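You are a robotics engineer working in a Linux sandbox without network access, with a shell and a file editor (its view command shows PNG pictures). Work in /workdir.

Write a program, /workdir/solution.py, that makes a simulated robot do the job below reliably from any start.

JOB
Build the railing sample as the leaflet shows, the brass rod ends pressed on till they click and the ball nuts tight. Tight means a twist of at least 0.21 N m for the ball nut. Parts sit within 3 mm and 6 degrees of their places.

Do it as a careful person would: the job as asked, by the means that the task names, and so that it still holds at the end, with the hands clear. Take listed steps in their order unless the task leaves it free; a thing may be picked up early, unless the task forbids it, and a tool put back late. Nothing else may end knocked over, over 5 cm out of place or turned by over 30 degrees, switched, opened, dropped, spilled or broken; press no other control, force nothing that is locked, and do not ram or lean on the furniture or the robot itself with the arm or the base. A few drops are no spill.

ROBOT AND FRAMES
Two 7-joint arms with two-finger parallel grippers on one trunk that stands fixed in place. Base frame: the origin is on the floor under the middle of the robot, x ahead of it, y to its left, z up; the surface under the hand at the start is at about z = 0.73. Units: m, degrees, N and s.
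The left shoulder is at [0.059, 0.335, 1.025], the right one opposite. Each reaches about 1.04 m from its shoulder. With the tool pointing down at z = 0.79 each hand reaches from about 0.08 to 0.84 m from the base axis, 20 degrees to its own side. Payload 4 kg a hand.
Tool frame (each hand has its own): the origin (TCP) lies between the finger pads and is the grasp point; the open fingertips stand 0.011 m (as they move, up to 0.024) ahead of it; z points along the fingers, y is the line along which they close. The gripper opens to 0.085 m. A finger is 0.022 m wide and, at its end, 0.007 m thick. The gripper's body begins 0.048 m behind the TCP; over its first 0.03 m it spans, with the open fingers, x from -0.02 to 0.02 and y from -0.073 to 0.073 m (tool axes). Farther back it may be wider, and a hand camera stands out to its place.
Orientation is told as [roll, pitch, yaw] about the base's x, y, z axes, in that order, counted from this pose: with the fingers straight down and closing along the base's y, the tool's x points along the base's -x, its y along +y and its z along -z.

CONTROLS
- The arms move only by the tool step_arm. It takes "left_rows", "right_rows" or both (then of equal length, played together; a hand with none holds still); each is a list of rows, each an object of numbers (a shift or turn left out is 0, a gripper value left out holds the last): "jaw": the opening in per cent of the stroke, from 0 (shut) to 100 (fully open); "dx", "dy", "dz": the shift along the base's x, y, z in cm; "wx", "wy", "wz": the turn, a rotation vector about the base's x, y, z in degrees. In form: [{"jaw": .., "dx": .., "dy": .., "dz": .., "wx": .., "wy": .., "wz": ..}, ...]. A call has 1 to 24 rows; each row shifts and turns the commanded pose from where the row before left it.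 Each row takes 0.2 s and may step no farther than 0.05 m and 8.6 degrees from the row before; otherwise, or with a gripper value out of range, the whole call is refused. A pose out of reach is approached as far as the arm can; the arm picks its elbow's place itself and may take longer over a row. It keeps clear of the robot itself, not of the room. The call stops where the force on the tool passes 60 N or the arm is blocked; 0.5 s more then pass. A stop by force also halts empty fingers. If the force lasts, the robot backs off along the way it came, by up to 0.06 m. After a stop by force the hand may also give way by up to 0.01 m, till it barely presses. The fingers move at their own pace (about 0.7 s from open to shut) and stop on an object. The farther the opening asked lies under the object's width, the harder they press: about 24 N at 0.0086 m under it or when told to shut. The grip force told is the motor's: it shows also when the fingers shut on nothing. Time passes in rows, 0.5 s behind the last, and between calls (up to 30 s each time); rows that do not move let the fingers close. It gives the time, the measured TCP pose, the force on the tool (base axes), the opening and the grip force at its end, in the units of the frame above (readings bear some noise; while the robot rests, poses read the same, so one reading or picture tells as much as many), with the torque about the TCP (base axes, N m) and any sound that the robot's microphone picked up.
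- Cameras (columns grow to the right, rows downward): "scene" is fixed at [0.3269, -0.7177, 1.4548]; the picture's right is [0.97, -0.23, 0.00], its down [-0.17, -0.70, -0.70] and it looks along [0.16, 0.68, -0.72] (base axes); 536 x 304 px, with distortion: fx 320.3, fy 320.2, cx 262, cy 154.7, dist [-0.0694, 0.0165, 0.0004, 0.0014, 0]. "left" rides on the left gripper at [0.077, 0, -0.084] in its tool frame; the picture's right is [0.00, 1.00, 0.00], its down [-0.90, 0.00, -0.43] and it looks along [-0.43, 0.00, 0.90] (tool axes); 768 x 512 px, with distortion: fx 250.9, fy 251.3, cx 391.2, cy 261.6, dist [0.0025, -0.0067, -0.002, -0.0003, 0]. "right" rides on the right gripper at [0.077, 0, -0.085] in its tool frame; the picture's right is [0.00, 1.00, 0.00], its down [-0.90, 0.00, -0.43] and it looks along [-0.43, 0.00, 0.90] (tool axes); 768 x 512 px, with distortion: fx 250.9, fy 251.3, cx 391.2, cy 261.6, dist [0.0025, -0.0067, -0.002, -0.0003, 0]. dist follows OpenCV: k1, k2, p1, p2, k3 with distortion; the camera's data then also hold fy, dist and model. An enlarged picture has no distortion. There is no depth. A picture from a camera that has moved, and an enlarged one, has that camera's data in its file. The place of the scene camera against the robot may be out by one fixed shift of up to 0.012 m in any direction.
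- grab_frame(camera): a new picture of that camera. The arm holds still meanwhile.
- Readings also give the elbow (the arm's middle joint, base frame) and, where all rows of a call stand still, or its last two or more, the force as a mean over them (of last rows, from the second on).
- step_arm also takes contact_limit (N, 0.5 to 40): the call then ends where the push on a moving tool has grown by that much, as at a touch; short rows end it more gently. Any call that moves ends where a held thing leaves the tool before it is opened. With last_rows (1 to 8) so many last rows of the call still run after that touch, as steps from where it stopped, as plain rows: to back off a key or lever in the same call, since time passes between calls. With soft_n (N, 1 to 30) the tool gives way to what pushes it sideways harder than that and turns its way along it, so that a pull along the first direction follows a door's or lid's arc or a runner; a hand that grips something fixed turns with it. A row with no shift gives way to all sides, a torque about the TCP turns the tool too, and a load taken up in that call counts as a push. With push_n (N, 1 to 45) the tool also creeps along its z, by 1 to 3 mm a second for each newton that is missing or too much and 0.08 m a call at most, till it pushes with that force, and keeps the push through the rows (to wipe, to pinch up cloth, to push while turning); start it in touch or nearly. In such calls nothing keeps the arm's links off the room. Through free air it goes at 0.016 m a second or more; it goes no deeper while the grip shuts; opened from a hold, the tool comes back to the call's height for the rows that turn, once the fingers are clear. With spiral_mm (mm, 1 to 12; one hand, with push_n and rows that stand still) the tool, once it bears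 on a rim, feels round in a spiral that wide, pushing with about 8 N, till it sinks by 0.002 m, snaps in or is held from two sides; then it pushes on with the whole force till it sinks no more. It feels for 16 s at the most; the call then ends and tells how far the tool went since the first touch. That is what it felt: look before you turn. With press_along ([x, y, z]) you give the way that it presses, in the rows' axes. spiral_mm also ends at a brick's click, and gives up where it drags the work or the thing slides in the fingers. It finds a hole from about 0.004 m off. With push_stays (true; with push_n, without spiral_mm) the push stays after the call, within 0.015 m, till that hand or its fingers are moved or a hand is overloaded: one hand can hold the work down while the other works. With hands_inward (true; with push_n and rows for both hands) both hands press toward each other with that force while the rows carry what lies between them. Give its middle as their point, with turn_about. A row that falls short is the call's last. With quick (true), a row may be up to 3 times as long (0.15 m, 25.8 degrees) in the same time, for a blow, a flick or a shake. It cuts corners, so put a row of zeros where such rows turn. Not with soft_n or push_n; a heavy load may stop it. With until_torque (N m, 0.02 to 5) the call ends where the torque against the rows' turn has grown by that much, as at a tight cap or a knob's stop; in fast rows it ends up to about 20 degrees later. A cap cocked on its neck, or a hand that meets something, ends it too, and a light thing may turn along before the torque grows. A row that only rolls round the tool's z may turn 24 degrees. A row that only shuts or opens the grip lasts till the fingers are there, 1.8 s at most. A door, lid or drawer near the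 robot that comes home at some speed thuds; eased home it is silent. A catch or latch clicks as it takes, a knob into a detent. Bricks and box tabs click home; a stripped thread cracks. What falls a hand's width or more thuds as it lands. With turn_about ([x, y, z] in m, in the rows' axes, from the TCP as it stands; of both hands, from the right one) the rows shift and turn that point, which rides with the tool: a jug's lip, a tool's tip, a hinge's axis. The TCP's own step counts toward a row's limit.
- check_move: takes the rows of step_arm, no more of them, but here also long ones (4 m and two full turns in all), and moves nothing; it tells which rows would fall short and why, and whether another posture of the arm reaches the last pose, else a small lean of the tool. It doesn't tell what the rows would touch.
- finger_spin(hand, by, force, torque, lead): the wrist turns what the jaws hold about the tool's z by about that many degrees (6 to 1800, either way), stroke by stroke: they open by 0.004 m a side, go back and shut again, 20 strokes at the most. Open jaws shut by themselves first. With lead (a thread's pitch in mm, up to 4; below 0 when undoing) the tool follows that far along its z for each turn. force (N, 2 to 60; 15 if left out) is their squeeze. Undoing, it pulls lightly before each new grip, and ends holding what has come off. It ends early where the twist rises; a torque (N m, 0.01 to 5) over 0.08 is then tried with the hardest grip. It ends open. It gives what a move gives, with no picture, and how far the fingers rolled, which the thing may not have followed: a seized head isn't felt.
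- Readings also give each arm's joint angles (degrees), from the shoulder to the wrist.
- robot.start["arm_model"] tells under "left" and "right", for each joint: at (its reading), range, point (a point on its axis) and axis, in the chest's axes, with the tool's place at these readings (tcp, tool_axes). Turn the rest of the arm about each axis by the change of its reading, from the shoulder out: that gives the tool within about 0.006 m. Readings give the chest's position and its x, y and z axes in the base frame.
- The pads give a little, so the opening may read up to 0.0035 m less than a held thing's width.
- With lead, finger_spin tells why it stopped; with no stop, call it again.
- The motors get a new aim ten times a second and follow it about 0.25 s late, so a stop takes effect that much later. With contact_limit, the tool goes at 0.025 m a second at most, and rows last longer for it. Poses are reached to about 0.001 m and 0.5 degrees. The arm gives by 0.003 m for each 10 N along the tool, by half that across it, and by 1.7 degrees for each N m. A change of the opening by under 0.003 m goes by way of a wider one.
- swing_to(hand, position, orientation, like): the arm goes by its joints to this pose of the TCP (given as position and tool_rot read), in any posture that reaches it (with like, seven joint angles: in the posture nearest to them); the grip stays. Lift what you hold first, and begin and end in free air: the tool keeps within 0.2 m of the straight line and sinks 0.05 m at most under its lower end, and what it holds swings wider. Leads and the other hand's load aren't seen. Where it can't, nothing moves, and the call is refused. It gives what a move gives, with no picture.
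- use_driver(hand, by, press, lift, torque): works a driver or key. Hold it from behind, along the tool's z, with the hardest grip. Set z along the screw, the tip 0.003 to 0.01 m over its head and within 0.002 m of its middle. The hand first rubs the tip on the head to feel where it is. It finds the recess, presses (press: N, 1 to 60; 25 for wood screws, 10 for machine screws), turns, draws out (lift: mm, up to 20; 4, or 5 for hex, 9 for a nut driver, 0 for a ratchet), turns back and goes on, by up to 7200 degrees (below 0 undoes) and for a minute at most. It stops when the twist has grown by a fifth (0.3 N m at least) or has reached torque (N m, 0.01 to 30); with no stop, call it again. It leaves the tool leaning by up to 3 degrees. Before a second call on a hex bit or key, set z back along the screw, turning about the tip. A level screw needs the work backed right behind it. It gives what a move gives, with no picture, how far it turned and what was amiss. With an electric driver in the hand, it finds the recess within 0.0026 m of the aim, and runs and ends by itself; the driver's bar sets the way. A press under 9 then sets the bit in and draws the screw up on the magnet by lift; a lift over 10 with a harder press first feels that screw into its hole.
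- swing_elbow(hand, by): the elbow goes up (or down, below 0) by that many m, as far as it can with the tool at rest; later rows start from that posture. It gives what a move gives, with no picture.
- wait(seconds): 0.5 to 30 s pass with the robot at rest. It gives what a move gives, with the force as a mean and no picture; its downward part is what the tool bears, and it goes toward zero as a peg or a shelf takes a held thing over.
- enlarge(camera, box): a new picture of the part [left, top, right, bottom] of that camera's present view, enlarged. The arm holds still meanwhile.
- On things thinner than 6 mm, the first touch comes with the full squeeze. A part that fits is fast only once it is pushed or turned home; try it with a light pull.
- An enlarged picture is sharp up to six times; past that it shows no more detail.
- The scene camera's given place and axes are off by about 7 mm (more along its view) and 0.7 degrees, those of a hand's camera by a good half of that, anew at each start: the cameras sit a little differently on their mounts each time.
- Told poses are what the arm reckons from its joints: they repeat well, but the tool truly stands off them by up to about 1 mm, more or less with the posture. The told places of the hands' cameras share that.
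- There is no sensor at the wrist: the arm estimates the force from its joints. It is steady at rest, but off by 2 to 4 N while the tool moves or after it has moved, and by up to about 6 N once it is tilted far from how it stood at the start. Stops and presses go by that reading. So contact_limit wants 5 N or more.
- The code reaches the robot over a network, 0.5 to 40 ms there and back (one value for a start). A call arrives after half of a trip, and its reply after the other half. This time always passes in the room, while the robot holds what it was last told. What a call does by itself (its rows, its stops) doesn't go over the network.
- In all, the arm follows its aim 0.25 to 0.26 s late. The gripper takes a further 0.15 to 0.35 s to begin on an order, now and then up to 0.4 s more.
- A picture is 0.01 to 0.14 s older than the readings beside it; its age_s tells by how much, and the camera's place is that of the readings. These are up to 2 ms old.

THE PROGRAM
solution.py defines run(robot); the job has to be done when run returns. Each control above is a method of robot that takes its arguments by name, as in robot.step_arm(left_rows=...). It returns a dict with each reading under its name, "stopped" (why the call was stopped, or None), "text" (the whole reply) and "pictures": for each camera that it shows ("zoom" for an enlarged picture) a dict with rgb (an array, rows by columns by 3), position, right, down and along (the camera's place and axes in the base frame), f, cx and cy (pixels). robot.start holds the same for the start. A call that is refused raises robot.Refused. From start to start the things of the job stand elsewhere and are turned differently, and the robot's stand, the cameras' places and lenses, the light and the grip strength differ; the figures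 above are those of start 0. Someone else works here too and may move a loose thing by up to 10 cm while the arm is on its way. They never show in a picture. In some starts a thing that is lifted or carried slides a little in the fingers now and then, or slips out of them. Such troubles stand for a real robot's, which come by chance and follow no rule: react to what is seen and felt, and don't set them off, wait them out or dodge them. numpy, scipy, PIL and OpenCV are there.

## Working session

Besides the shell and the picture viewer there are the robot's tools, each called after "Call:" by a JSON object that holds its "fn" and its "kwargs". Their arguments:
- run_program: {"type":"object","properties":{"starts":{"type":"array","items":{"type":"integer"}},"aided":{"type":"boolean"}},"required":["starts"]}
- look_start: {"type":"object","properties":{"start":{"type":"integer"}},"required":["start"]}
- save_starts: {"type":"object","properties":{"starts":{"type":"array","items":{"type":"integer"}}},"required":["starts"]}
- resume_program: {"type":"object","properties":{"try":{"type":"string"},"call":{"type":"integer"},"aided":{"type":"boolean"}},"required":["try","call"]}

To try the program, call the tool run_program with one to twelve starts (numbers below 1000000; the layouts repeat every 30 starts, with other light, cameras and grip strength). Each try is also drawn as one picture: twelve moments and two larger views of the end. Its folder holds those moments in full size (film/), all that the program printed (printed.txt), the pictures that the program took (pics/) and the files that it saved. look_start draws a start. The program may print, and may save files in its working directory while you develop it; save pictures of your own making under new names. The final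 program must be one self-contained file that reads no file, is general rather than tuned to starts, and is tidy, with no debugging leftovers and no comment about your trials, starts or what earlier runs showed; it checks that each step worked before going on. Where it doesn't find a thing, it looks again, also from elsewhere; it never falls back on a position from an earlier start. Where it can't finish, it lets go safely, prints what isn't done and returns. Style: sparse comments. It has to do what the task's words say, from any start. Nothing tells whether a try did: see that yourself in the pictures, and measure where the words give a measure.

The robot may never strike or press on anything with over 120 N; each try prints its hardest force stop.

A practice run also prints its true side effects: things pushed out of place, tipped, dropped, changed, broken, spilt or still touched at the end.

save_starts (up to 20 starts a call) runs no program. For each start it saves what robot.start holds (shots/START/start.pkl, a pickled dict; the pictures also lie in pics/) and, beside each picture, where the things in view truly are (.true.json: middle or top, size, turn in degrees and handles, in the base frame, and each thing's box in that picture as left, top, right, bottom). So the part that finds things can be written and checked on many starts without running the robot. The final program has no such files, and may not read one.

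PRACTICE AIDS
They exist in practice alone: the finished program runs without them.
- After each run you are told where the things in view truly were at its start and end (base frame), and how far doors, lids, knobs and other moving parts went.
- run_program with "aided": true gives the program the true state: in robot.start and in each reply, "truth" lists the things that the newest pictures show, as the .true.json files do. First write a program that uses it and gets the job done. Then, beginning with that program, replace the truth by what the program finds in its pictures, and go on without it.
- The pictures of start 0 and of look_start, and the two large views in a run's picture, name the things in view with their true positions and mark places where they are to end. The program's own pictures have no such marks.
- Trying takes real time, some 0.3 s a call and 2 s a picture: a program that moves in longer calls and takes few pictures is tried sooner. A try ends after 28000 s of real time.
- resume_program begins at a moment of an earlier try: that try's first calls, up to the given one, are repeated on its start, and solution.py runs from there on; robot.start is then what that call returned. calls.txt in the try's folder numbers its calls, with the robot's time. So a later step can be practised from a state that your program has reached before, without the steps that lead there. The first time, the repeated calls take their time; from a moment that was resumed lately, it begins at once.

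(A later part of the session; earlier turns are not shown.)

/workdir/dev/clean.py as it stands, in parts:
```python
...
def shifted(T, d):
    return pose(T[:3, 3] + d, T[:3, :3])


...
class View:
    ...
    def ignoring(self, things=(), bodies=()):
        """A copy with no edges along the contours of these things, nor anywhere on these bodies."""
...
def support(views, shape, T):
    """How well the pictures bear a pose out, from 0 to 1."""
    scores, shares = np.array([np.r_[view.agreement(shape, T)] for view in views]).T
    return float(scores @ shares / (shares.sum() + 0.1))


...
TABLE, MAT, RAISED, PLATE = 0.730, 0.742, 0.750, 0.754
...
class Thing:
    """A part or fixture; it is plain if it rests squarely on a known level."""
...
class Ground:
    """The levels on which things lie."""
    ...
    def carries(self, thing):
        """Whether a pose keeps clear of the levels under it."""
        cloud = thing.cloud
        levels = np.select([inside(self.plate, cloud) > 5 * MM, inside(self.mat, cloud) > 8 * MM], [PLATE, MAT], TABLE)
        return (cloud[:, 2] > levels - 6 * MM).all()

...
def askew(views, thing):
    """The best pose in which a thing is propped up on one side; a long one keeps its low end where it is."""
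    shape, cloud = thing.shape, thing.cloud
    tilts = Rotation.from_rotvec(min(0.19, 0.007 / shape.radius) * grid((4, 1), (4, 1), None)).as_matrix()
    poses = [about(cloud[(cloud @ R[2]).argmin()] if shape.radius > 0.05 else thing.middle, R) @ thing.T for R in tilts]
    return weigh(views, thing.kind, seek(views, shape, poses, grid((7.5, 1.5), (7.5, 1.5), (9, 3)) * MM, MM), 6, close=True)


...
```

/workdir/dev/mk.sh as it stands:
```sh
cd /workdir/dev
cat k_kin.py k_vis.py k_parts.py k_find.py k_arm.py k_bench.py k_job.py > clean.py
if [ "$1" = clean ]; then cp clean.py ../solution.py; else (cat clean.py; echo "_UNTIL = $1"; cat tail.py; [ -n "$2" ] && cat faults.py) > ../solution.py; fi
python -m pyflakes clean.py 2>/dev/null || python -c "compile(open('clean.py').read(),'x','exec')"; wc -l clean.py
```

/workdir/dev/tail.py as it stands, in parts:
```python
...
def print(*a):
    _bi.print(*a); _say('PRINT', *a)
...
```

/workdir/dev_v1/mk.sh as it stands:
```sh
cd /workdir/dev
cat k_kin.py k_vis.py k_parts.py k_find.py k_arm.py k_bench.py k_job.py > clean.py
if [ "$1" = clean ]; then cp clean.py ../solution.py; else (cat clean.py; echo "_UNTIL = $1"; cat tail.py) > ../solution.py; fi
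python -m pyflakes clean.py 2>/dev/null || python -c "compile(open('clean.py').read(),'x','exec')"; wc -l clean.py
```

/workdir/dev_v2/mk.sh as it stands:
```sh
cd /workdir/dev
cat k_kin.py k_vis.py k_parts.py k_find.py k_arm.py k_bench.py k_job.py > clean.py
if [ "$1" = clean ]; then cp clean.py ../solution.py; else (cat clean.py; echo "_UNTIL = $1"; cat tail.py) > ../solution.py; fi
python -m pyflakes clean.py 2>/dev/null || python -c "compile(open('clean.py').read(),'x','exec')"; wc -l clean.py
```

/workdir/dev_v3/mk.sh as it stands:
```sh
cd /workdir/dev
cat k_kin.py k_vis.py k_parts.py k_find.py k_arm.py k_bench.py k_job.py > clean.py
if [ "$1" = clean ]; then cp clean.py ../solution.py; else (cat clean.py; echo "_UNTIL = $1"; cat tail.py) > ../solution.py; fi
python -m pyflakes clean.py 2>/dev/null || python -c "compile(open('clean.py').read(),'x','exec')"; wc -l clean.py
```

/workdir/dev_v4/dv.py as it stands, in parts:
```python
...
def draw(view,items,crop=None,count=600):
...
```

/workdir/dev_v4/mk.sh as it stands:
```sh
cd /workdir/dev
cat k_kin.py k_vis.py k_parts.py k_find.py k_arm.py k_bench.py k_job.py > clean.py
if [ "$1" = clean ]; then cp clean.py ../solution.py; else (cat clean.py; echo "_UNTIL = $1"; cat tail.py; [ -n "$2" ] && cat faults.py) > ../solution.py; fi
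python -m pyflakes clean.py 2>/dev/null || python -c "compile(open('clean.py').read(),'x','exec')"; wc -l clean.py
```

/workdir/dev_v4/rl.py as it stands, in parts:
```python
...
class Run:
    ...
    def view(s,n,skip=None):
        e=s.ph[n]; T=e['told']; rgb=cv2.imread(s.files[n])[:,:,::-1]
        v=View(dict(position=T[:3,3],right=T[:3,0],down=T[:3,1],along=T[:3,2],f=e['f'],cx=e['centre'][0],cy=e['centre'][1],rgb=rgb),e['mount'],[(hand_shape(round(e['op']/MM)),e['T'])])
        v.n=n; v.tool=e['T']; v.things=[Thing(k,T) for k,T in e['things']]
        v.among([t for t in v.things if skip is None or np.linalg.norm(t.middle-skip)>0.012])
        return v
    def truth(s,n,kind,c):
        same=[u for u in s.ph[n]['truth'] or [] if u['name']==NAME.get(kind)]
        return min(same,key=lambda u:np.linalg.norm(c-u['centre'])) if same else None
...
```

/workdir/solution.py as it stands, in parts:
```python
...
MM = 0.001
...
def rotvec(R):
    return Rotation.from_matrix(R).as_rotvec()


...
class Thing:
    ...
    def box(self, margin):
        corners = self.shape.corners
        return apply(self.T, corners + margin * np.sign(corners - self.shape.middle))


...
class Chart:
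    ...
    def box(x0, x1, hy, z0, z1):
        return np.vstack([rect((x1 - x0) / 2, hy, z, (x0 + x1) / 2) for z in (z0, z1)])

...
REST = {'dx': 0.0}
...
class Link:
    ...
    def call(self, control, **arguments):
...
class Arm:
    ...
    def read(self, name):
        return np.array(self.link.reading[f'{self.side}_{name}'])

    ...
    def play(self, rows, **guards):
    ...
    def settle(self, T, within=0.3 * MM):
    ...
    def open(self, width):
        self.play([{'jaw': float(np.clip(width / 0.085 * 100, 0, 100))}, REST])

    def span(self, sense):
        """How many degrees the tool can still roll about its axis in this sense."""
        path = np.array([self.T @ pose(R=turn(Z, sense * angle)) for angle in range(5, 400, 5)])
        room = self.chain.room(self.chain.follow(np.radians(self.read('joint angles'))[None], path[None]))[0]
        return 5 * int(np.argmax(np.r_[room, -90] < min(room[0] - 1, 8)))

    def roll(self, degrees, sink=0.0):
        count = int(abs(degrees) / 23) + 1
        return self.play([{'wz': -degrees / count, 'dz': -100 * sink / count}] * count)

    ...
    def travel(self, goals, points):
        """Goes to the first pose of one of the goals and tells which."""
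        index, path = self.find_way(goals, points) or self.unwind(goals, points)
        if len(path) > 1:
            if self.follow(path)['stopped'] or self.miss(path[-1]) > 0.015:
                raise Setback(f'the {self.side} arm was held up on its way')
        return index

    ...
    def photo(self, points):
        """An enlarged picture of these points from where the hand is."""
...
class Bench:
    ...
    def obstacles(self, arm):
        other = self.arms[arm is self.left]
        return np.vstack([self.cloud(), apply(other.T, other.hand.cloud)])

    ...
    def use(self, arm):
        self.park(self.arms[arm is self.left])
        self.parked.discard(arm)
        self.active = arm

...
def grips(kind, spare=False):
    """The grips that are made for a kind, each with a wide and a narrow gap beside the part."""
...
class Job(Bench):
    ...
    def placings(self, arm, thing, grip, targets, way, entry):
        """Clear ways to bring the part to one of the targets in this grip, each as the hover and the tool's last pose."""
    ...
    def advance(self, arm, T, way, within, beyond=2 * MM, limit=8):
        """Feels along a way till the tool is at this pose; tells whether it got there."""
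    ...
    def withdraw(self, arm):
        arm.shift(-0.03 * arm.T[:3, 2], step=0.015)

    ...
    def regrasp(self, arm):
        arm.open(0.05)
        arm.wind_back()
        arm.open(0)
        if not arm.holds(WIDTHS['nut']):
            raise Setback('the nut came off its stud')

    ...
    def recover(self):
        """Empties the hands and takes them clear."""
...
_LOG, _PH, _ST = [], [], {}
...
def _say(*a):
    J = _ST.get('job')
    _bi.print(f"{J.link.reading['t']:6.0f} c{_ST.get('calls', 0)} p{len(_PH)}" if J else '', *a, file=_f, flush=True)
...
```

```bash
cd /workdir && cp -r dev dev_v5 && cat > dev/x_nut.py <<'E'

_inst = Job.install
def _yaw(J, arm, nut):
    arm.photo(nut.box(0.02))
    same = [u for u in _ST['truth'] if u['name'] == 'ball nut']
    post = [u for u in _ST['truth'] if u['name'] == 'square post']
    u = min(same, key=lambda u: np.linalg.norm(nut.middle - u['centre']))
    p = min(post, key=lambda u: np.linalg.norm(nut.middle - u['centre']))
    return u['yaw'], p['yaw']
def _samples(arm, n, rests, step=5.0):
    out = []
    for _ in range(n):
        arm.play([{'wz': -step}] + [REST] * rests)
        out.append(np.r_[arm.read('wrist_torque')[2], arm.read('wrist_force')])
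    out = np.array(out)
    return f'{out[1:, 0].mean():.3f} sd {out[1:, 0].std():.3f} F {out[1:, 1:].mean(axis=0)} ' + ' '.join(f'{v:.2f}' for v in out[:, 0])
def _exp(J, index):
    nut, grip = J.built['nut', index], next(grips('nut'))
    for arm in ((J.left, J.right) if index == 0 else (J.right, J.left)):
        options = J.placings(arm, nut, grip, [nut.T], -Z, 0.006)[1]
        if not options: _say('X no options', arm.side); continue
        J.use(arm); arm.open(0.05)
        hover, G = options[arm.travel(options, J.obstacles(arm))]
        arm.settle(hover, 0.6 * MM)
        J.advance(arm, G, -Z, 1.5 * MM, 0.0)
        _say('X arm', arm.side, 'yaw', _yaw(J, arm, nut))
        J.regrasp(arm)
        _say('X q', arm.read('joint angles'), 'span', arm.span(1))
        arm.roll(40)
        for k in range(3):
            _say('X gripped', _samples(arm, 9, 3), 'yaw', _yaw(J, arm, nut))
            _say('X   0 rest', _samples(arm, 9, 0))
        arm.open(0.05); arm.roll(-270 - 20); arm.roll(20)
        for k in range(3):
            _say('X open', _samples(arm, 9, 3))
            _say('X   0 rest', _samples(arm, 9, 0))
        arm.roll(-250); arm.roll(20)
        for tq in (0.15, 0.21, 0.27, 0.33, 0.4):
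            arm.open(0)
            a = arm.T
            r = arm.play([{'wz': -1.0}] * 24, until_torque=tq)
            _say('X until', tq, bool(r['stopped']), f"turned {np.degrees(rotvec(arm.T[:3, :3] @ a[:3, :3].T))[2]:.1f}", arm.read('wrist_torque')[2])
            arm.open(0.05); arm.roll(8)
        _say('X yaw', _yaw(J, arm, nut))
        arm.roll(-100)
        for tq in (0.21, 0.3, 0.6):
            r = J.link.call('finger_spin', hand=arm.side, by=120, force=60, torque=tq, lead=1.25)
            _say('X spin', tq, [l[:200] for l in r['text'].split('\n') if not l.startswith(('left', 'right', 'chest', 't:'))][:3], 'yaw', _yaw(J, arm, nut))
        if index == 1:
            T = arm.T; q = arm.read('joint angles')
            r = J.link.call('swing_elbow', hand=arm.side, by=0.03)
            _say('X elbow', q, arm.read('joint angles'), 'moved', (arm.T - T)[:3, 3] / MM, r['stopped'])
        arm.open(0.05)
        J.withdraw(arm)
def _skip(J, kind, index):
    if kind in ('cover', 'rod', 'end'): return
    _inst(J, kind, index)
    if kind == 'nut':
        try: _exp(J, index)
        except Setback as s: _say('X setback', s); J.recover()
Job.install = _skip
E
sh dev/mk.sh None && cat dev/x_nut.py >> solution.py
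```

```text
1914 clean.py
```

Call:
{"fn": "run_program", "kwargs": {"starts": [66], "aided": true}}

```text
start 66: the program ran to its end; ended at 1901 s after 1061 calls; force stops 0; side effects: none; picture: runs/028_start66/film.png
truly, at the start (base frame, m): square post middle [0.47, -0.229, 0.843], turned -54.0 degrees; square cover middle [0.698, 0.166, 0.749], turned 177.0 degrees; brass neck middle [0.656, -0.216, 0.749], turned 164.0 degrees; stepped washer middle [0.533, -0.14, 0.754], turned -90.0 degrees; square post middle [0.698, -0.076, 0.843], turned 164.0 degrees; square cover middle [0.669, 0.318, 0.749], turned -42.0 degrees; brass neck middle [0.701, -0.33, 0.749], turned 12.0 degrees; stepped washer middle [0.533, -0.21, 0.754], turned -90.0 degrees; handrail middle [0.468, 0.004, 0.752], turned 90.0 degrees; cross rod middle [0.457, 0.348, 0.759], turned 0.0 degrees; cross rod middle [0.517, 0.348, 0.759], turned 0.0 degrees; cross rod middle [0.577, 0.348, 0.759], turned 0.0 degrees; ball nut middle [0.66, 0.026, 0.763], turned -5.0 degrees; ball nut middle [0.752, -0.266, 0.763], turned 22.0 degrees; brass rod end middle [0.376, -0.308, 0.752], turned 91.0 degrees; brass rod end middle [0.37, -0.108, 0.752], turned -161.0 degrees
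truly, at the end (base frame, m): square post middle [0.575, -0.02, 0.855], turned -92.0 degrees; square cover middle [0.698, 0.166, 0.749], turned 177.0 degrees; brass neck middle [0.576, -0.019, 0.911], turned 125.0 degrees; stepped washer middle [0.578, 0.139, 0.942], turned -102.0 degrees; square post middle [0.578, 0.14, 0.855], turned -91.0 degrees; square cover middle [0.669, 0.318, 0.749], turned -42.0 degrees; brass neck middle [0.578, 0.141, 0.911], turned 14.0 degrees; stepped washer middle [0.575, -0.019, 0.942], turned -59.0 degrees; handrail middle [0.577, 0.06, 0.928], turned 89.0 degrees; cross rod middle [0.457, 0.348, 0.759], turned 0.0 degrees; cross rod middle [0.517, 0.348, 0.759], turned 0.0 degrees; cross rod middle [0.577, 0.348, 0.759], turned 0.0 degrees; ball nut middle [0.578, 0.14, 0.968], turned 100.0 degrees; ball nut middle [0.575, -0.02, 0.968], turned 24.0 degrees; brass rod end middle [0.375, -0.308, 0.752], turned 91.0 degrees; brass rod end middle [0.37, -0.108, 0.752], turned -161.0 degrees
post 1: the post slipped out
washer 2: the washer slipped out
not done: cover 1, cover 2, rod 1, rod 2, rod 3, end 1, end 2, end 3, nut 1 tight
```

```bash
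cd /workdir && grep ' X \|twist\|INSTALL nut\|Trace\|Error' runs/028_start66/log.txt | cut -c8-250
```

```text
c304 p81 INSTALL nut 0 cpu 126
c371 p85   twist 0.18
c385 p85   twist -0.01
c404 p85   twist 0.17
c418 p85   twist 0.01
c441 p85   twist 0.20
c455 p85   twist 0.02
c482 p85   twist 0.21
c496 p85   twist 0.01
c503 p87 X arm left yaw (104.0, -91.0)
c506 p87 X q [  50.    46.1   64.9   69.6  -40.7   87.2 -164.7] span 365
c517 p88 X gripped 0.250 sd 0.101 F [ 1.9  1.4 -0.4] 0.33 0.10 0.27 0.41 0.38 0.27 0.25 0.15 0.17 yaw (103.0, -91.0)
c526 p88 X   0 rest 0.301 sd 0.097 F [ 1.2  0.1 -1.4] 0.39 0.32 0.35 0.10 0.23 0.27 0.42 0.41 0.31
c536 p89 X gripped 0.264 sd 0.134 F [-0.2 -0.8 -1.4] 0.20 0.12 0.24 0.48 0.49 0.25 0.20 0.15 0.18 yaw (102.0, -91.0)
c545 p89 X   0 rest 0.339 sd 0.083 F [-1.1  2.3 -1. ] 0.44 0.43 0.29 0.20 0.32 0.25 0.45 0.37 0.40
c555 p90 X gripped 0.258 sd 0.070 F [ 1.5  2.  -0.8] 0.28 0.27 0.18 0.34 0.35 0.30 0.28 0.16 0.18 yaw (101.0, -91.0)
c564 p90 X   0 rest 0.329 sd 0.106 F [ 1.9  0.7 -0. ] 0.43 0.45 0.31 0.25 0.20 0.20 0.34 0.51 0.37
c576 p90 X open 0.055 sd 0.041 F [-1.   0.6 -0.8] 0.12 0.05 0.03 0.03 0.02 0.08 0.11 0.12 0.00
c585 p90 X   0 rest 0.073 sd 0.052 F [-0.8  0.6 -0.1] 0.05 0.10 0.18 0.08 0.02 0.03 0.10 0.01 0.06
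c594 p90 X open 0.048 sd 0.053 F [-1.4  1.  -0.8] -0.03 -0.01 0.11 0.03 0.01 0.15 0.05 -0.01 0.05
c603 p90 X   0 rest 0.081 sd 0.053 F [ 0.   1.6 -1.1] 0.05 0.04 0.07 0.07 0.07 -0.01 0.17 0.14 0.10
c612 p90 X open 0.057 sd 0.051 F [-0.9  1.2 -0.5] 0.07 0.02 -0.01 0.08 0.00 0.03 0.14 0.09 0.11
c621 p90 X   0 rest 0.043 sd 0.044 F [-0.6 -0.3 -0.3] 0.08 0.05 0.05 0.02 -0.03 0.11 0.07 0.08 -0.01
c625 p90 X until 0.15 True turned -6.9 0.05
c629 p90 X until 0.21 True turned -0.3 0.04
c633 p90 X until 0.27 True turned -0.8 -0.11
c637 p90 X until 0.33 True turned -10.4 0.14
c641 p90 X until 0.4 True turned -19.4 0.05
c644 p91 X yaw (100.0, -91.0)
c646 p91   reply ['stopped: the twist at the wrist rose to the torque asked for']
c647 p92 X spin 0.21 ['fingers rolled: 2.0', 'strokes: 2', 'stopped: the twist at the wrist rose to the torque asked for'] yaw (101.0, -90.0)
c648 p92   reply ['stopped: the twist at the wrist rose to the torque asked for']
c649 p93 X spin 0.3 ['fingers rolled: 2.0', 'strokes: 2', 'stopped: the twist at the wrist rose to the torque asked for'] yaw (101.0, -90.0)
c651 p94 X spin 0.6 ['fingers rolled: 120.0', 'strokes: 2'] yaw (99.0, -91.0)
c653 p94 X no options right
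c653 p94 INSTALL nut 1 cpu 149
c728 p101   twist 0.32
c742 p101   twist 0.08
c752 p103 X arm right yaw (34.0, -91.0)
c755 p103 X q [  8.5  58.1 -72.2  52.2  54.3  96.5 152. ] span 340
c766 p104 X gripped 0.241 sd 0.088 F [0.9 1.2 0.1] 0.38 0.22 0.22 0.26 0.08 0.15 0.32 0.36 0.32 yaw (33.0, -91.0)
c775 p104 X   0 rest 0.285 sd 0.135 F [3.1 0.6 0.8] 0.29 0.21 0.09 0.41 0.50 0.39 0.25 0.31 0.12
c785 p105 X gripped 0.277 sd 0.149 F [ 2.6 -1.1  0.5] 0.25 0.25 0.08 0.09 0.26 0.21 0.35 0.52 0.46 yaw (31.0, -91.0)
c794 p105 X   0 rest 0.325 sd 0.130 F [ 1.8 -2.2  0.5] 0.51 0.30 0.14 0.33 0.55 0.41 0.38 0.36 0.13
c804 p106 X gripped 0.388 sd 0.142 F [1.2 0.9 0.1] 0.44 0.62 0.46 0.32 0.26 0.25 0.20 0.45 0.54 yaw (29.0, -91.0)
c813 p106 X   0 rest 0.393 sd 0.081 F [2.9 1.1 0.2] 0.55 0.40 0.34 0.27 0.49 0.51 0.46 0.33 0.34
c825 p106 X open 0.060 sd 0.063 F [ 1.  -0.8  0.8] 0.06 -0.02 0.03 0.16 -0.02 0.08 0.02 0.11 0.12
c834 p106 X   0 rest 0.080 sd 0.063 F [ 0.8 -0.7 -0.2] 0.32 0.09 0.05 0.00 0.06 -0.01 0.17 0.16 0.12
c843 p106 X open 0.123 sd 0.048 F [ 0.9 -0.9  0.2] 0.04 0.07 0.09 0.14 0.17 0.08 0.12 0.22 0.09
c852 p106 X   0 rest 0.094 sd 0.042 F [ 0.6 -1.1  0.2] 0.14 0.06 0.12 0.17 0.11 0.11 0.02 0.09 0.07
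c861 p106 X open -0.021 sd 0.096 F [ 0.8 -1.  -0. ] -0.03 -0.04 -0.12 -0.08 -0.12 -0.10 0.07 0.13 0.09
c870 p106 X   0 rest 0.087 sd 0.043 F [ 0.6 -0.4  0.3] 0.13 0.15 0.08 0.06 0.00 0.09 0.13 0.11 0.08
c874 p106 X until 0.15 True turned 0.0 0.23
c878 p106 X until 0.21 True turned -0.5 0.03
c882 p106 X until 0.27 True turned -10.2 0.0
c886 p106 X until 0.33 True turned -0.5 0.04
c890 p106 X until 0.4 True turned -13.7 0.17
c893 p107 X yaw (29.0, -91.0)
c895 p107   reply ['stopped: the twist at the wrist rose to the torque asked for']
c896 p108 X spin 0.21 ['fingers rolled: 1.0', 'strokes: 2', 'stopped: the twist at the wrist rose to the torque asked for'] yaw (29.0, -91.0)
c897 p108   reply ['stopped: the twist at the wrist rose to the torque asked for']
c898 p109 X spin 0.3 ['fingers rolled: 1.0', 'strokes: 2', 'stopped: the twist at the wrist rose to the torque asked for'] yaw (29.0, -91.0)
c900 p110 X spin 0.6 ['fingers rolled: 120.0', 'strokes: 2'] yaw (28.0, -91.0)
c901 p110 X elbow [ 24.4  44.1 -15.4  53.1  10.4  83.3   4.3] [ 24.4  44.1 -15.4  53.1  10.4  83.3   4.3] moved [0.1 0.  0.1] None
c909 p111 X arm left yaw (28.0, -91.0)
c912 p111 X q [  54.    54.2   61.3   47.9  -45.6   95.6 -158. ] span 345
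c923 p112 X gripped 0.256 sd 0.070 F [ 1.4  1.1 -0.9] 0.33 0.26 0.31 0.22 0.19 0.14 0.30 0.38 0.25 yaw (27.0, -91.0)
c932 p112 X   0 rest 0.247 sd 0.136 F [ 1.3 -2.4 -0.3] 0.25 0.09 0.05 0.45 0.39 0.37 0.20 0.25 0.18
c942 p113 X gripped 0.300 sd 0.085 F [ 0.5 -3.4 -1.1] 0.49 0.29 0.29 0.37 0.32 0.20 0.19 0.47 0.27 yaw (26.0, -92.0)
c951 p113 X   0 rest 0.290 sd 0.142 F [-1.1 -0.9 -1.1] 0.29 0.23 0.15 0.36 0.60 0.28 0.30 0.30 0.10
c961 p114 X gripped 0.288 sd 0.097 F [ 1.1  0.3 -1.1] 0.23 0.34 0.20 0.23 0.19 0.20 0.31 0.49 0.34 yaw (25.0, -92.0)
c970 p114 X   0 rest 0.299 sd 0.131 F [ 2.  -1.4 -1.1] 0.31 0.29 0.14 0.10 0.43 0.46 0.44 0.32 0.21
c982 p114 X open 0.089 sd 0.032 F [-1.   0.7 -1.2] 0.06 0.08 0.12 0.12 0.11 0.12 0.03 0.07 0.06
c991 p114 X   0 rest 0.091 sd 0.043 F [-0.4  0.  -1.3] 0.04 0.00 0.12 0.08 0.11 0.07 0.15 0.12 0.08
c1000 p114 X open 0.100 sd 0.034 F [-0.6  0.4 -1.2] 0.12 0.12 0.08 0.11 0.03 0.08 0.15 0.11 0.12
c1009 p114 X   0 rest 0.076 sd 0.026 F [-0.4  1.1 -1.1] 0.08 0.09 0.10 0.05 0.10 0.05 0.09 0.03 0.10
c1018 p114 X open 0.109 sd 0.051 F [-0.4  1.1 -1.1] 0.02 0.04 0.08 0.15 0.09 0.19 0.06 0.17 0.09
c1027 p114 X   0 rest 0.085 sd 0.035 F [-0.7  0.4 -1.1] 0.18 0.11 0.06 0.12 0.08 0.03 0.09 0.14 0.05
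c1031 p114 X until 0.15 True turned 0.0 0.0
c1035 p114 X until 0.21 True turned -0.2 -0.19
c1039 p114 X until 0.27 True turned -9.1 0.05
c1043 p114 X until 0.33 True turned -1.1 -0.01
c1047 p114 X until 0.4 True turned -2.8 0.0
c1050 p115 X yaw (24.0, -92.0)
c1052 p115   reply ['stopped: the twist at the wrist rose to the torque asked for']
c1053 p116 X spin 0.21 ['fingers rolled: 1.0', 'strokes: 2', 'stopped: the twist at the wrist rose to the torque asked for'] yaw (24.0, -92.0)
c1054 p116   reply ['stopped: the twist at the wrist rose to the torque asked for']
c1055 p117 X spin 0.3 ['fingers rolled: 2.0', 'strokes: 2', 'stopped: the twist at the wrist rose to the torque asked for'] yaw (24.0, -92.0)
c1057 p118 X spin 0.6 ['fingers rolled: 120.0', 'strokes: 2'] yaw (24.0, -92.0)
c1058 p118 X elbow [37.  47.1  8.2 46.3 -6.1 86.7 -7.6] [37.  47.1  8.2 46.3 -6.1 86.7 -7.6] moved [ 0.   0.  -0.1] None
```

```bash
cd /workdir
grep -n 'rod' runs/027_start60/log.txt | grep 'study\|hunt\|regrip\|PRINT' | cut -c1-170 | head -40; grep 'study end' runs/027_start60/log.txt | cut -c1-150 | head
```

```text
96:   410 c192 p57   regrip rod 56 shift [-0.2 -0.3 -0. ] turn [0.  0.1 0. ] sup 0.46>0.51 err [ 0.4 -0.4  0.6] tilt 90/90
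118:   505 c245 p64   regrip rod 63 shift [-0.  -0.3 -0. ] turn [0.  0.  0.1] sup 0.56>0.57 err [0.3 0.3 0.3] tilt 90/90
133:   562 c273 p68 PRINT rod 3: the rod slipped out
139:   589 c288 p74   hunt rod [('rod', np.float64(0.37), 'err [ 1.   0.5 -0.7] tilt 86/86')]
140:   625 c295 p77   study rod [74, 75, 76] 0.45 True err [2.9 1.2 0.8] tilt 90/86
145:   642 c301 p80   study rod [77, 78, 79] 0.46 True err [2.8 1.4 0.8] tilt 90/86
150:   664 c312 p82   regrip rod 81 shift [ 7.6  0.2 19.1] turn [-0.  9. -0.] sup 0.02>0.32 err [ 0.2 -1.2  8.9] tilt 99/104
152:   672 c319 p82 PRINT rod 3: the rod slipped out
159:   750 c351 p96   hunt rod [('rod', 0.51, 'err [-212.9 -277.9  -49.2] tilt 90/90')]
165:   774 c357 p99   study rod [96, 97, 98] 0.34 False err [-221.8 -273.8  -66.5] tilt 90/90
166:   774 c357 p99 PRINT rod 3: the rod is not where it seemed to be
168:   797 c365 p102   hunt rod [('rod', np.float64(0.33), 'err [-221.7 -180.1  -63.3] tilt 88/90')]
169:   823 c371 p105   study rod [102, 103, 104] 0.27 True err [-225.7 -194.3  -49. ] tilt 90/90
175:   850 c380 p109   study rod [106, 107, 108] 0.34 True err [-222.6 -188.9  -59. ] tilt 91/90
180:   874 c388 p110 PRINT rod 3: the fingers missed the rod
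182:   897 c399 p113   study rod [110, 111, 112] 0.30 False err [-221.7 -179.5  -66.1] tilt 90/90
185:   924 c406 p116   study rod [113, 114, 115] 0.34 True err [-222.9 -185.6  -59.1] tilt 91/90
187:   939 c409 p116 PRINT rod 3: the left arm was held up on its way
194:   957 c419 p120   study rod [117, 118, 119] 0.31 False err [-221.2 -182.1  -65.5] tilt 90/90
195:   982 c426 p123   study rod [120, 121, 122] 0.32 False err [-221.  -179.8  -65.7] tilt 90/90
199:  1009 c432 p126   study rod [123, 124, 125] 0.22 True err [-221.  -176.8  -71.1] tilt 91/90
200:  1009 c432 p126 PRINT rod 3: the rod is not where it seemed to be
202:  1068 c458 p137   hunt rod [('rod', np.float64(0.4), 'err [ -0.4   6.5 -10.1] tilt 93/86')]
203:  1109 c464 p140   study rod [137, 138, 139] 0.39 True err [1.4 0.  0.8] tilt 90/86
209:  1135 c473 p144   study rod [141, 142, 143] 0.38 True err [1.6 0.6 0.8] tilt 90/86
214:  1158 c484 p146   regrip rod 145 shift [ 7.6 -0.  19.4] turn [0.  9.2 0. ] sup 0.05>0.43 err [-0.1  0.6  1.9] tilt 99/100
  1215 c510 p152   study end [149, 150, 151] 0.86 False err [-0.8  0.7 -1.4] tilt 0/0
  1233 c516 p155   study end [152, 153, 154] 0.80 False err [-0.8  0.9 -1. ] tilt 0/0
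  1251 c522 p158   study end [155, 156, 157] 0.78 False err [-0.9  1.  -1.1] tilt 1/0
  1268 c528 p161   study end [158, 159, 160] 0.81 False err [-0.8  0.7 -1.4] tilt 2/0
  1287 c534 p164   study end [161, 162, 163] 0.81 False err [ 66.2 120.6  -0.8] tilt 1/0
  1305 c540 p167   study end [164, 165, 166] 0.80 False err [-0.6  0.9 -1.3] tilt 5/0
  1323 c546 p170   study end [167, 168, 169] 0.76 False err [-0.7  1.  -0.8] tilt 0/0
  1368 c571 p175   study end [172, 173, 174] 0.84 False err [-0.9  1.  -1.1] tilt 1/0
  1389 c579 p178   study end [175, 176, 177] 0.82 False err [-120.7  126.5   -0.6] tilt 1/0
  1414 c586 p181   study end [178, 179, 180] 0.77 False err [-120.8  126.4   -0.6] tilt 1/0
```

```bash
cd /workdir && cat dev/dv.py | head -30; cat > /tmp/t1.py <<'E'
exec(open('/workdir/dev/rl.py').read())
np.set_printoptions(precision=2,suppress=True,linewidth=200)
R=Run('027_start60')
for e in R.log:
    if e[0]=='study' and e[2]=='rod' and e[1][0] in (74,77,137):
        _,ns,kind,T0,plate,T1,sc=e
        th=Thing(kind,T0); views=[]
        for n in ns:
            v=R.view(n,th.middle); others=[t for t in v.things if np.linalg.norm(t.middle-th.middle)>0.012]
            views.append(v.ignoring(others+[Thing('plate',shifted(plate,(MAT-PLATE)*Z))]))
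        u=R.truth(ns[0],kind,th.middle); print(u)
        g=Ground(Thing('mat',R.mat),Thing('plate',plate))
        sq=Thing(kind,T1); a=askew(views,sq); b=askew(views,th)
        for t in (sq,a,b): print(round(support(views,t.shape,t.T),2),round(t.score,2),(t.middle-u['centre'])/MM,np.degrees(np.arccos(t.T[2,2])),g.carries(t))
        ims=[draw(v,[(sq.shape,sq.T)]) for v in views[:2]]+[draw(v,[(a.shape,a.T)]) for v in views[:2]]
        if ns[0]==74: cv2.imwrite('/tmp/a.png',np.vstack([np.hstack(ims[:2]),np.hstack(ims[2:])]))
E
python /tmp/t1.py
```

```text
import sys, pickle, time
sys.path.insert(0,'/workdir/dev')
from mont import mont
for f in ('k_kin','k_vis'): exec(open(f'/workdir/dev/{f}.py').read())
np.set_printoptions(precision=3,suppress=True,linewidth=180)
def draw(view,items,crop=None,count=600):
    im=view.rgb[:,:,::-1].copy(); im=(255*(im/255.)**0.75).astype('u1')
    k=1
    if crop is not None:
        uv=view.project(crop); lo,hi=uv.min(0),uv.max(0); c=(lo+hi)/2; h=max((hi-lo)[0]/1.5,(hi-lo)[1])*0.6
        k=256/h; o=c-[1.5*h,h]
        im=cv2.warpAffine(im,np.array([[k,0,-o[0]*k],[0,k,-o[1]*k]]),(768,512),flags=cv2.INTER_CUBIC)
    else: o=np.zeros(2)
    for shape,T in items:
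        p,n,_=view.outline(shape,T,count)
        for u in (view.project(apply(T,p))-o)*k: cv2.circle(im,tuple(np.round(u*16).astype(int).tolist()),12,(0,255,0),-1,cv2.LINE_AA,4)
    return im
def verts(S): return np.vstack([S.marks.reshape(-1,3)]+S.bodies)
def locate_on(S,points):
    """for every point: two vertex indices and a fraction (dev only)"""
    Vv=verts(S); nm=len(S.marks)
    pairs=[np.arange(2*nm).reshape(-1,2)]+S._hulls
    P=np.vstack(pairs); a,b=Vv[P[:,0]],Vv[P[:,1]]; d=b-a
    t=np.clip(np.einsum('nsk,sk->ns',points[:,None]-a,d)/np.maximum((d*d).sum(1),1e-14),0,1)
    e=np.linalg.norm(a+t[...,None]*d-points[:,None],axis=2); k=e.argmin(1)
    return P[k],t[np.arange(len(k)),k]
def hulls(S,eye):
    off=2*len(S.marks); out=[]
    for body in S.bodies:
        ahead = unit(body.mean(axis=0) - eye)
runs/024_start0 ['0.29', '-0.05', '0.26', '-0.04']
    {'name': 'square post', 'centre': [0.428, 0.09, 0.855], 'yaw': -90.0, 'tilt': 0, 'foot_top_z': [0.754, 0.956]}
    {'name': 'stepped washer', 'centre': [0.427, 0.09, 0.942], 'yaw': -124.0, 'tilt': 0, 'foot_top_z': [0.938, 0.947]}
    {'name': 'square post', 'centre': [0.427, -0.07, 0.855], 'yaw': 89.0, 'tilt': 0, 'foot_top_z': [0.754, 0.956]}
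    {'name': 'stepped washer', 'centre': [0.428, -0.07, 0.942], 'yaw': -95.0, 'tilt': 0, 'foot_top_z': [0.938, 0.947]}
    {'name': 'ball nut', 'centre': [0.427, -0.07, 0.968], 'yaw': -171.0, 'tilt': 0, 'foot_top_z': [0.947, 0.989]}
    {'name': 'ball nut', 'centre': [0.428, 0.09, 0.968], 'yaw': 141.0, 'tilt': 0, 'foot_top_z': [0.947, 0.989]}
runs/024_start3 ['0.71', '0.08', '0.66', '0.03']
    {'name': 'square post', 'centre': [0.476, -0.026, 0.855], 'yaw': -93.0, 'tilt': 0, 'foot_top_z': [0.754, 0.956]}
    {'name': 'stepped washer', 'centre': [0.476, -0.026, 0.942], 'yaw': -78.0, 'tilt': 0, 'foot_top_z': [0.938, 0.947]}
    {'name': 'square post', 'centre': [0.483, 0.134, 0.855], 'yaw': -93.0, 'tilt': 0, 'foot_top_z': [0.754, 0.956]}
    {'name': 'stepped washer', 'centre': [0.482, 0.134, 0.942], 'yaw': -90.0, 'tilt': 0, 'foot_top_z': [0.938, 0.947]}
    {'name': 'ball nut', 'centre': [0.483, 0.134, 0.968], 'yaw': -175.0, 'tilt': 0, 'foot_top_z': [0.947, 0.989]}
    {'name': 'ball nut', 'centre': [0.476, -0.025, 0.968], 'yaw': 112.0, 'tilt': 0, 'foot_top_z': [0.947, 0.989]}
runs/024_start9 ['0.25', '-0.04', '0.28', '-0.07']
    {'name': 'square post', 'centre': [0.529, -0.011, 0.855], 'yaw': -90.0, 'tilt': 0, 'foot_top_z': [0.754, 0.956]}
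    {'name': 'stepped washer', 'centre': [0.529, -0.012, 0.942], 'yaw': -104.0, 'tilt': 0, 'foot_top_z': [0.938, 0.947]}
    {'name': 'square post', 'centre': [0.529, -0.17, 0.855], 'yaw': -91.0, 'tilt': 0, 'foot_top_z': [0.754, 0.956]}
    {'name': 'stepped washer', 'centre': [0.53, -0.171, 0.942], 'yaw': -58.0, 'tilt': 0, 'foot_top_z': [0.938, 0.947]}
    {'name': 'ball nut', 'centre': [0.529, -0.17, 0.968], 'yaw': -15.0, 'tilt': 0, 'foot_top_z': [0.947, 0.989]}
    {'name': 'ball nut', 'centre': [0.529, -0.011, 0.968], 'yaw': 107.0, 'tilt': 0, 'foot_top_z': [0.947, 0.989]}
runs/025_start1 ['0.24', '-0.02', '0.19', '-0.13']
    {'name': 'square post', 'centre': [0.528, 0.14, 0.855], 'yaw': -90.0, 'tilt': 0, 'foot_top_z': [0.754, 0.956]}
    {'name': 'stepped washer', 'centre': [0.528, 0.139, 0.942], 'yaw': -46.0, 'tilt': 0, 'foot_top_z': [0.938, 0.947]}
    {'name': 'square post', 'centre': [0.528, -0.02, 0.855], 'yaw': 89.0, 'tilt': 0, 'foot_top_z': [0.754, 0.956]}
    {'name': 'stepped washer', 'centre': [0.529, -0.02, 0.942], 'yaw': -63.0, 'tilt': 0, 'foot_top_z': [0.938, 0.947]}
    {'name': 'ball nut', 'centre': [0.528, 0.139, 0.968], 'yaw': -139.0, 'tilt': 0, 'foot_top_z': [0.947, 0.989]}
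    {'name': 'ball nut', 'centre': [0.528, -0.02, 0.968], 'yaw': -36.0, 'tilt': 0, 'foot_top_z': [0.947, 0.989]}
runs/025_start4 ['0.29', '-0.04', '0.51', '0.26']
    {'name': 'square post', 'centre': [0.429, 0.09, 0.855], 'yaw': -91.0, 'tilt': 0, 'foot_top_z': [0.754, 0.956]}
    {'name': 'stepped washer', 'centre': [0.429, -0.07, 0.942], 'yaw': -102.0, 'tilt': 0, 'foot_top_z': [0.938, 0.947]}
    {'name': 'square post', 'centre': [0.429, -0.07, 0.855], 'yaw': -91.0, 'tilt': 0, 'foot_top_z': [0.754, 0.956]}
    {'name': 'stepped washer', 'centre': [0.429, 0.089, 0.942], 'yaw': -131.0, 'tilt': 0, 'foot_top_z': [0.938, 0.947]}
    {'name': 'ball nut', 'centre': [0.429, 0.09, 0.968], 'yaw': 21.0, 'tilt': 0, 'foot_top_z': [0.947, 0.989]}
    {'name': 'ball nut', 'centre': [0.429, -0.07, 0.968], 'yaw': 37.0, 'tilt': 0, 'foot_top_z': [0.947, 0.989]}
runs/025_start5 ['0.42', '0.02', '0.27', '-0.17']
    {'name': 'square post', 'centre': [0.527, 0.029, 0.855], 'yaw': 89.0, 'tilt': 0, 'foot_top_z': [0.754, 0.956]}
    {'name': 'stepped washer', 'centre': [0.528, 0.189, 0.942], 'yaw': -98.0, 'tilt': 0, 'foot_top_z': [0.938, 0.947]}
    {'name': 'square post', 'centre': [0.528, 0.19, 0.855], 'yaw': 89.0, 'tilt': 0, 'foot_top_z': [0.754, 0.956]}
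    {'name': 'stepped washer', 'centre': [0.527, 0.03, 0.942], 'yaw': -77.0, 'tilt': 0, 'foot_top_z': [0.938, 0.947]}
    {'name': 'ball nut', 'centre': [0.527, 0.029, 0.968], 'yaw': -154.0, 'tilt': 0, 'foot_top_z': [0.947, 0.989]}
    {'name': 'ball nut', 'centre': [0.528, 0.19, 0.968], 'yaw': 1.0, 'tilt': 0, 'foot_top_z': [0.947, 0.989]}
runs/025_start6 ['0.21', '0.03', '0.23', '0.01', '0.17', '-0.11']
    {'name': 'square post', 'centre': [0.578, 0.139, 0.855], 'yaw': 89.0, 'tilt': 0, 'foot_top_z': [0.754, 0.956]}
    {'name': 'stepped washer', 'centre': [0.578, 0.139, 0.942], 'yaw': 5.0, 'tilt': 0, 'foot_top_z': [0.938, 0.947]}
    {'name': 'square post', 'centre': [0.578, -0.02, 0.855], 'yaw': -91.0, 'tilt': 0, 'foot_top_z': [0.754, 0.956]}
    {'name': 'stepped washer', 'centre': [0.579, -0.02, 0.942], 'yaw': -112.0, 'tilt': 0, 'foot_top_z': [0.938, 0.947]}
    {'name': 'ball nut', 'centre': [0.578, 0.139, 0.968], 'yaw': 121.0, 'tilt': 0, 'foot_top_z': [0.947, 0.989]}
    {'name': 'ball nut', 'centre': [0.578, -0.02, 0.968], 'yaw': 27.0, 'tilt': 0, 'foot_top_z': [0.947, 0.989]}
runs/025_start7 ['0.50', '0.01', '0.63', '0.14']
    {'name': 'square post', 'centre': [0.528, 0.14, 0.855], 'yaw': -90.0, 'tilt': 0, 'foot_top_z': [0.754, 0.956]}
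    {'name': 'stepped washer', 'centre': [0.529, 0.139, 0.942], 'yaw': -143.0, 'tilt': 0, 'foot_top_z': [0.938, 0.947]}
    {'name': 'square post', 'centre': [0.528, -0.02, 0.855], 'yaw': -90.0, 'tilt': 0, 'foot_top_z': [0.754, 0.956]}
    {'name': 'stepped washer', 'centre': [0.529, -0.02, 0.942], 'yaw': -62.0, 'tilt': 0, 'foot_top_z': [0.938, 0.947]}
    {'name': 'ball nut', 'centre': [0.528, -0.019, 0.968], 'yaw': 20.0, 'tilt': 0, 'foot_top_z': [0.947, 0.989]}
    {'name': 'ball nut', 'centre': [0.528, 0.14, 0.968], 'yaw': -148.0, 'tilt': 0, 'foot_top_z': [0.947, 0.989]}
runs/025_start8 ['0.53', '0.10', '0.60', '0.00']
    {'name': 'square post', 'centre': [0.428, 0.14, 0.855], 'yaw': 90.0, 'tilt': 0, 'foot_top_z': [0.754, 0.956]}
    {'name': 'stepped washer', 'centre': [0.427, 0.14, 0.942], 'yaw': -141.0, 'tilt': 0, 'foot_top_z': [0.938, 0.947]}
    {'name': 'square post', 'centre': [0.427, -0.019, 0.855], 'yaw': -90.0, 'tilt': 0, 'foot_top_z': [0.754, 0.956]}
    {'name': 'stepped washer', 'centre': [0.427, -0.02, 0.942], 'yaw': -53.0, 'tilt': 0, 'foot_top_z': [0.938, 0.947]}
    {'name': 'ball nut', 'centre': [0.426, -0.019, 0.968], 'yaw': 32.0, 'tilt': 0, 'foot_top_z': [0.947, 0.99]}
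    {'name': 'ball nut', 'centre': [0.427, 0.14, 0.968], 'yaw': -88.0, 'tilt': 0, 'foot_top_z': [0.947, 0.99]}
runs/027_start62 ['0.79', '0.07', '0.55', '0.03']
    {'name': 'square post', 'centre': [0.58, 0.09, 0.855], 'yaw': 89.0, 'tilt': 0, 'foot_top_z': [0.754, 0.956]}
    {'name': 'stepped washer', 'centre': [0.578, -0.07, 0.942], 'yaw': -102.0, 'tilt': 0, 'foot_top_z': [0.938, 0.947]}
    {'name': 'square post', 'centre': [0.577, -0.07, 0.855], 'yaw': -92.0, 'tilt': 0, 'foot_top_z': [0.754, 0.956]}
    {'name': 'stepped washer', 'centre': [0.581, 0.089, 0.942], 'yaw': -54.0, 'tilt': 0, 'foot_top_z': [0.938, 0.947]}
    {'name': 'ball nut', 'centre': [0.578, -0.07, 0.968], 'yaw': -79.0, 'tilt': 0, 'foot_top_z': [0.947, 0.989]}
    {'name': 'ball nut', 'centre': [0.581, 0.09, 0.968], 'yaw': -88.0, 'tilt': 0, 'foot_top_z': [0.947, 0.989]}
runs/027_start63 ['0.34', '-0.01', '0.35', '-0.02']
    {'name': 'square post', 'centre': [0.478, -0.02, 0.855], 'yaw': -91.0, 'tilt': 0, 'foot_top_z': [0.754, 0.956]}
    {'name': 'stepped washer', 'centre': [0.478, -0.02, 0.942], 'yaw': -110.0, 'tilt': 0, 'foot_top_z': [0.938, 0.947]}
    {'name': 'square post', 'centre': [0.478, 0.14, 0.855], 'yaw': -90.0, 'tilt': 0, 'foot_top_z': [0.754, 0.956]}
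    {'name': 'stepped washer', 'centre': [0.479, 0.139, 0.942], 'yaw': -126.0, 'tilt': 0, 'foot_top_z': [0.938, 0.947]}
    {'name': 'ball nut', 'centre': [0.478, 0.14, 0.968], 'yaw': -96.0, 'tilt': 0, 'foot_top_z': [0.947, 0.989]}
    {'name': 'ball nut', 'centre': [0.478, -0.02, 0.968], 'yaw': 128.0, 'tilt': 0, 'foot_top_z': [0.947, 0.989]}
runs/027_start66 ['0.25', '0.06', '0.21', '0.03', '0.21', '0.06', '0.26', '0.08', '0.35', '0.03']
    {'name': 'square post', 'centre': [0.578, 0.14, 0.855], 'yaw': 90.0, 'tilt': 0, 'foot_top_z': [0.754, 0.956]}
    {'name': 'stepped washer', 'centre': [0.578, 0.139, 0.942], 'yaw': 8.0, 'tilt': 0, 'foot_top_z': [0.938, 0.947]}
    {'name': 'square post', 'centre': [0.577, -0.02, 0.855], 'yaw': -90.0, 'tilt': 0, 'foot_top_z': [0.754, 0.956]}
    {'name': 'stepped washer', 'centre': [0.577, -0.02, 0.942], 'yaw': -114.0, 'tilt': 0, 'foot_top_z': [0.938, 0.947]}
    {'name': 'ball nut', 'centre': [0.578, 0.14, 0.968], 'yaw': 75.0, 'tilt': 0, 'foot_top_z': [0.947, 0.989]}
    {'name': 'ball nut', 'centre': [0.577, -0.02, 0.968], 'yaw': -160.0, 'tilt': 0, 'foot_top_z': [0.947, 0.989]}
runs/027_start69 ['0.59', '0.07', '0.53', '0.11']
    {'name': 'square post', 'centre': [0.528, -0.011, 0.855], 'yaw': -90.0, 'tilt': 0, 'foot_top_z': [0.754, 0.956]}
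    {'name': 'stepped washer', 'centre': [0.528, -0.011, 0.942], 'yaw': -98.0, 'tilt': 0, 'foot_top_z': [0.938, 0.947]}
    {'name': 'square post', 'centre': [0.528, -0.17, 0.855], 'yaw': -91.0, 'tilt': 0, 'foot_top_z': [0.754, 0.956]}
    {'name': 'stepped washer', 'centre': [0.528, -0.17, 0.942], 'yaw': -110.0, 'tilt': 0, 'foot_top_z': [0.938, 0.947]}
    {'name': 'ball nut', 'centre': [0.528, -0.17, 0.968], 'yaw': -128.0, 'tilt': 0, 'foot_top_z': [0.947, 0.989]}
    {'name': 'ball nut', 'centre': [0.528, -0.011, 0.968], 'yaw': 89.0, 'tilt': 0, 'foot_top_z': [0.947, 0.989]}
{'name': 'cross rod', 'centre': [0.428, 0.245, 0.758], 'size': [0.018, 0.018, 0.205], 'yaw': -6.0, 'tilt': 86, 'foot_top_z': [0.738, 0.778]}
0.45 1.0 [2.92 1.21 0.84] 89.9925278562503 True
0.46 0.46 [ 0.93  0.93 -1.77] 85.66756209386375 True
0.48 0.48 [2.64 0.81 2.75] 85.68276777855748 True
{'name': 'cross rod', 'centre': [0.428, 0.245, 0.758], 'size': [0.018, 0.018, 0.205], 'yaw': -6.0, 'tilt': 86, 'foot_top_z': [0.738, 0.778]}
0.46 1.0 [2.84 1.36 0.83] 89.994361250995 True
0.5 0.5 [2.5  1.66 2.23] 85.15082929915901 True
0.51 0.51 [2.5  1.64 2.23] 85.15001235338086 True
{'name': 'cross rod', 'centre': [0.428, 0.242, 0.758], 'size': [0.018, 0.018, 0.205], 'yaw': -168.0, 'tilt': 86, 'foot_top_z': [0.739, 0.778]}
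0.39 1.0 [1.45 0.05 0.81] 89.99931430844701 True
0.43 0.43 [-0.04  0.23 -1.97] 85.6715959535925 True
0.44 0.44 [-0.09  1.81 -1.94] 86.23057223858795 True
```

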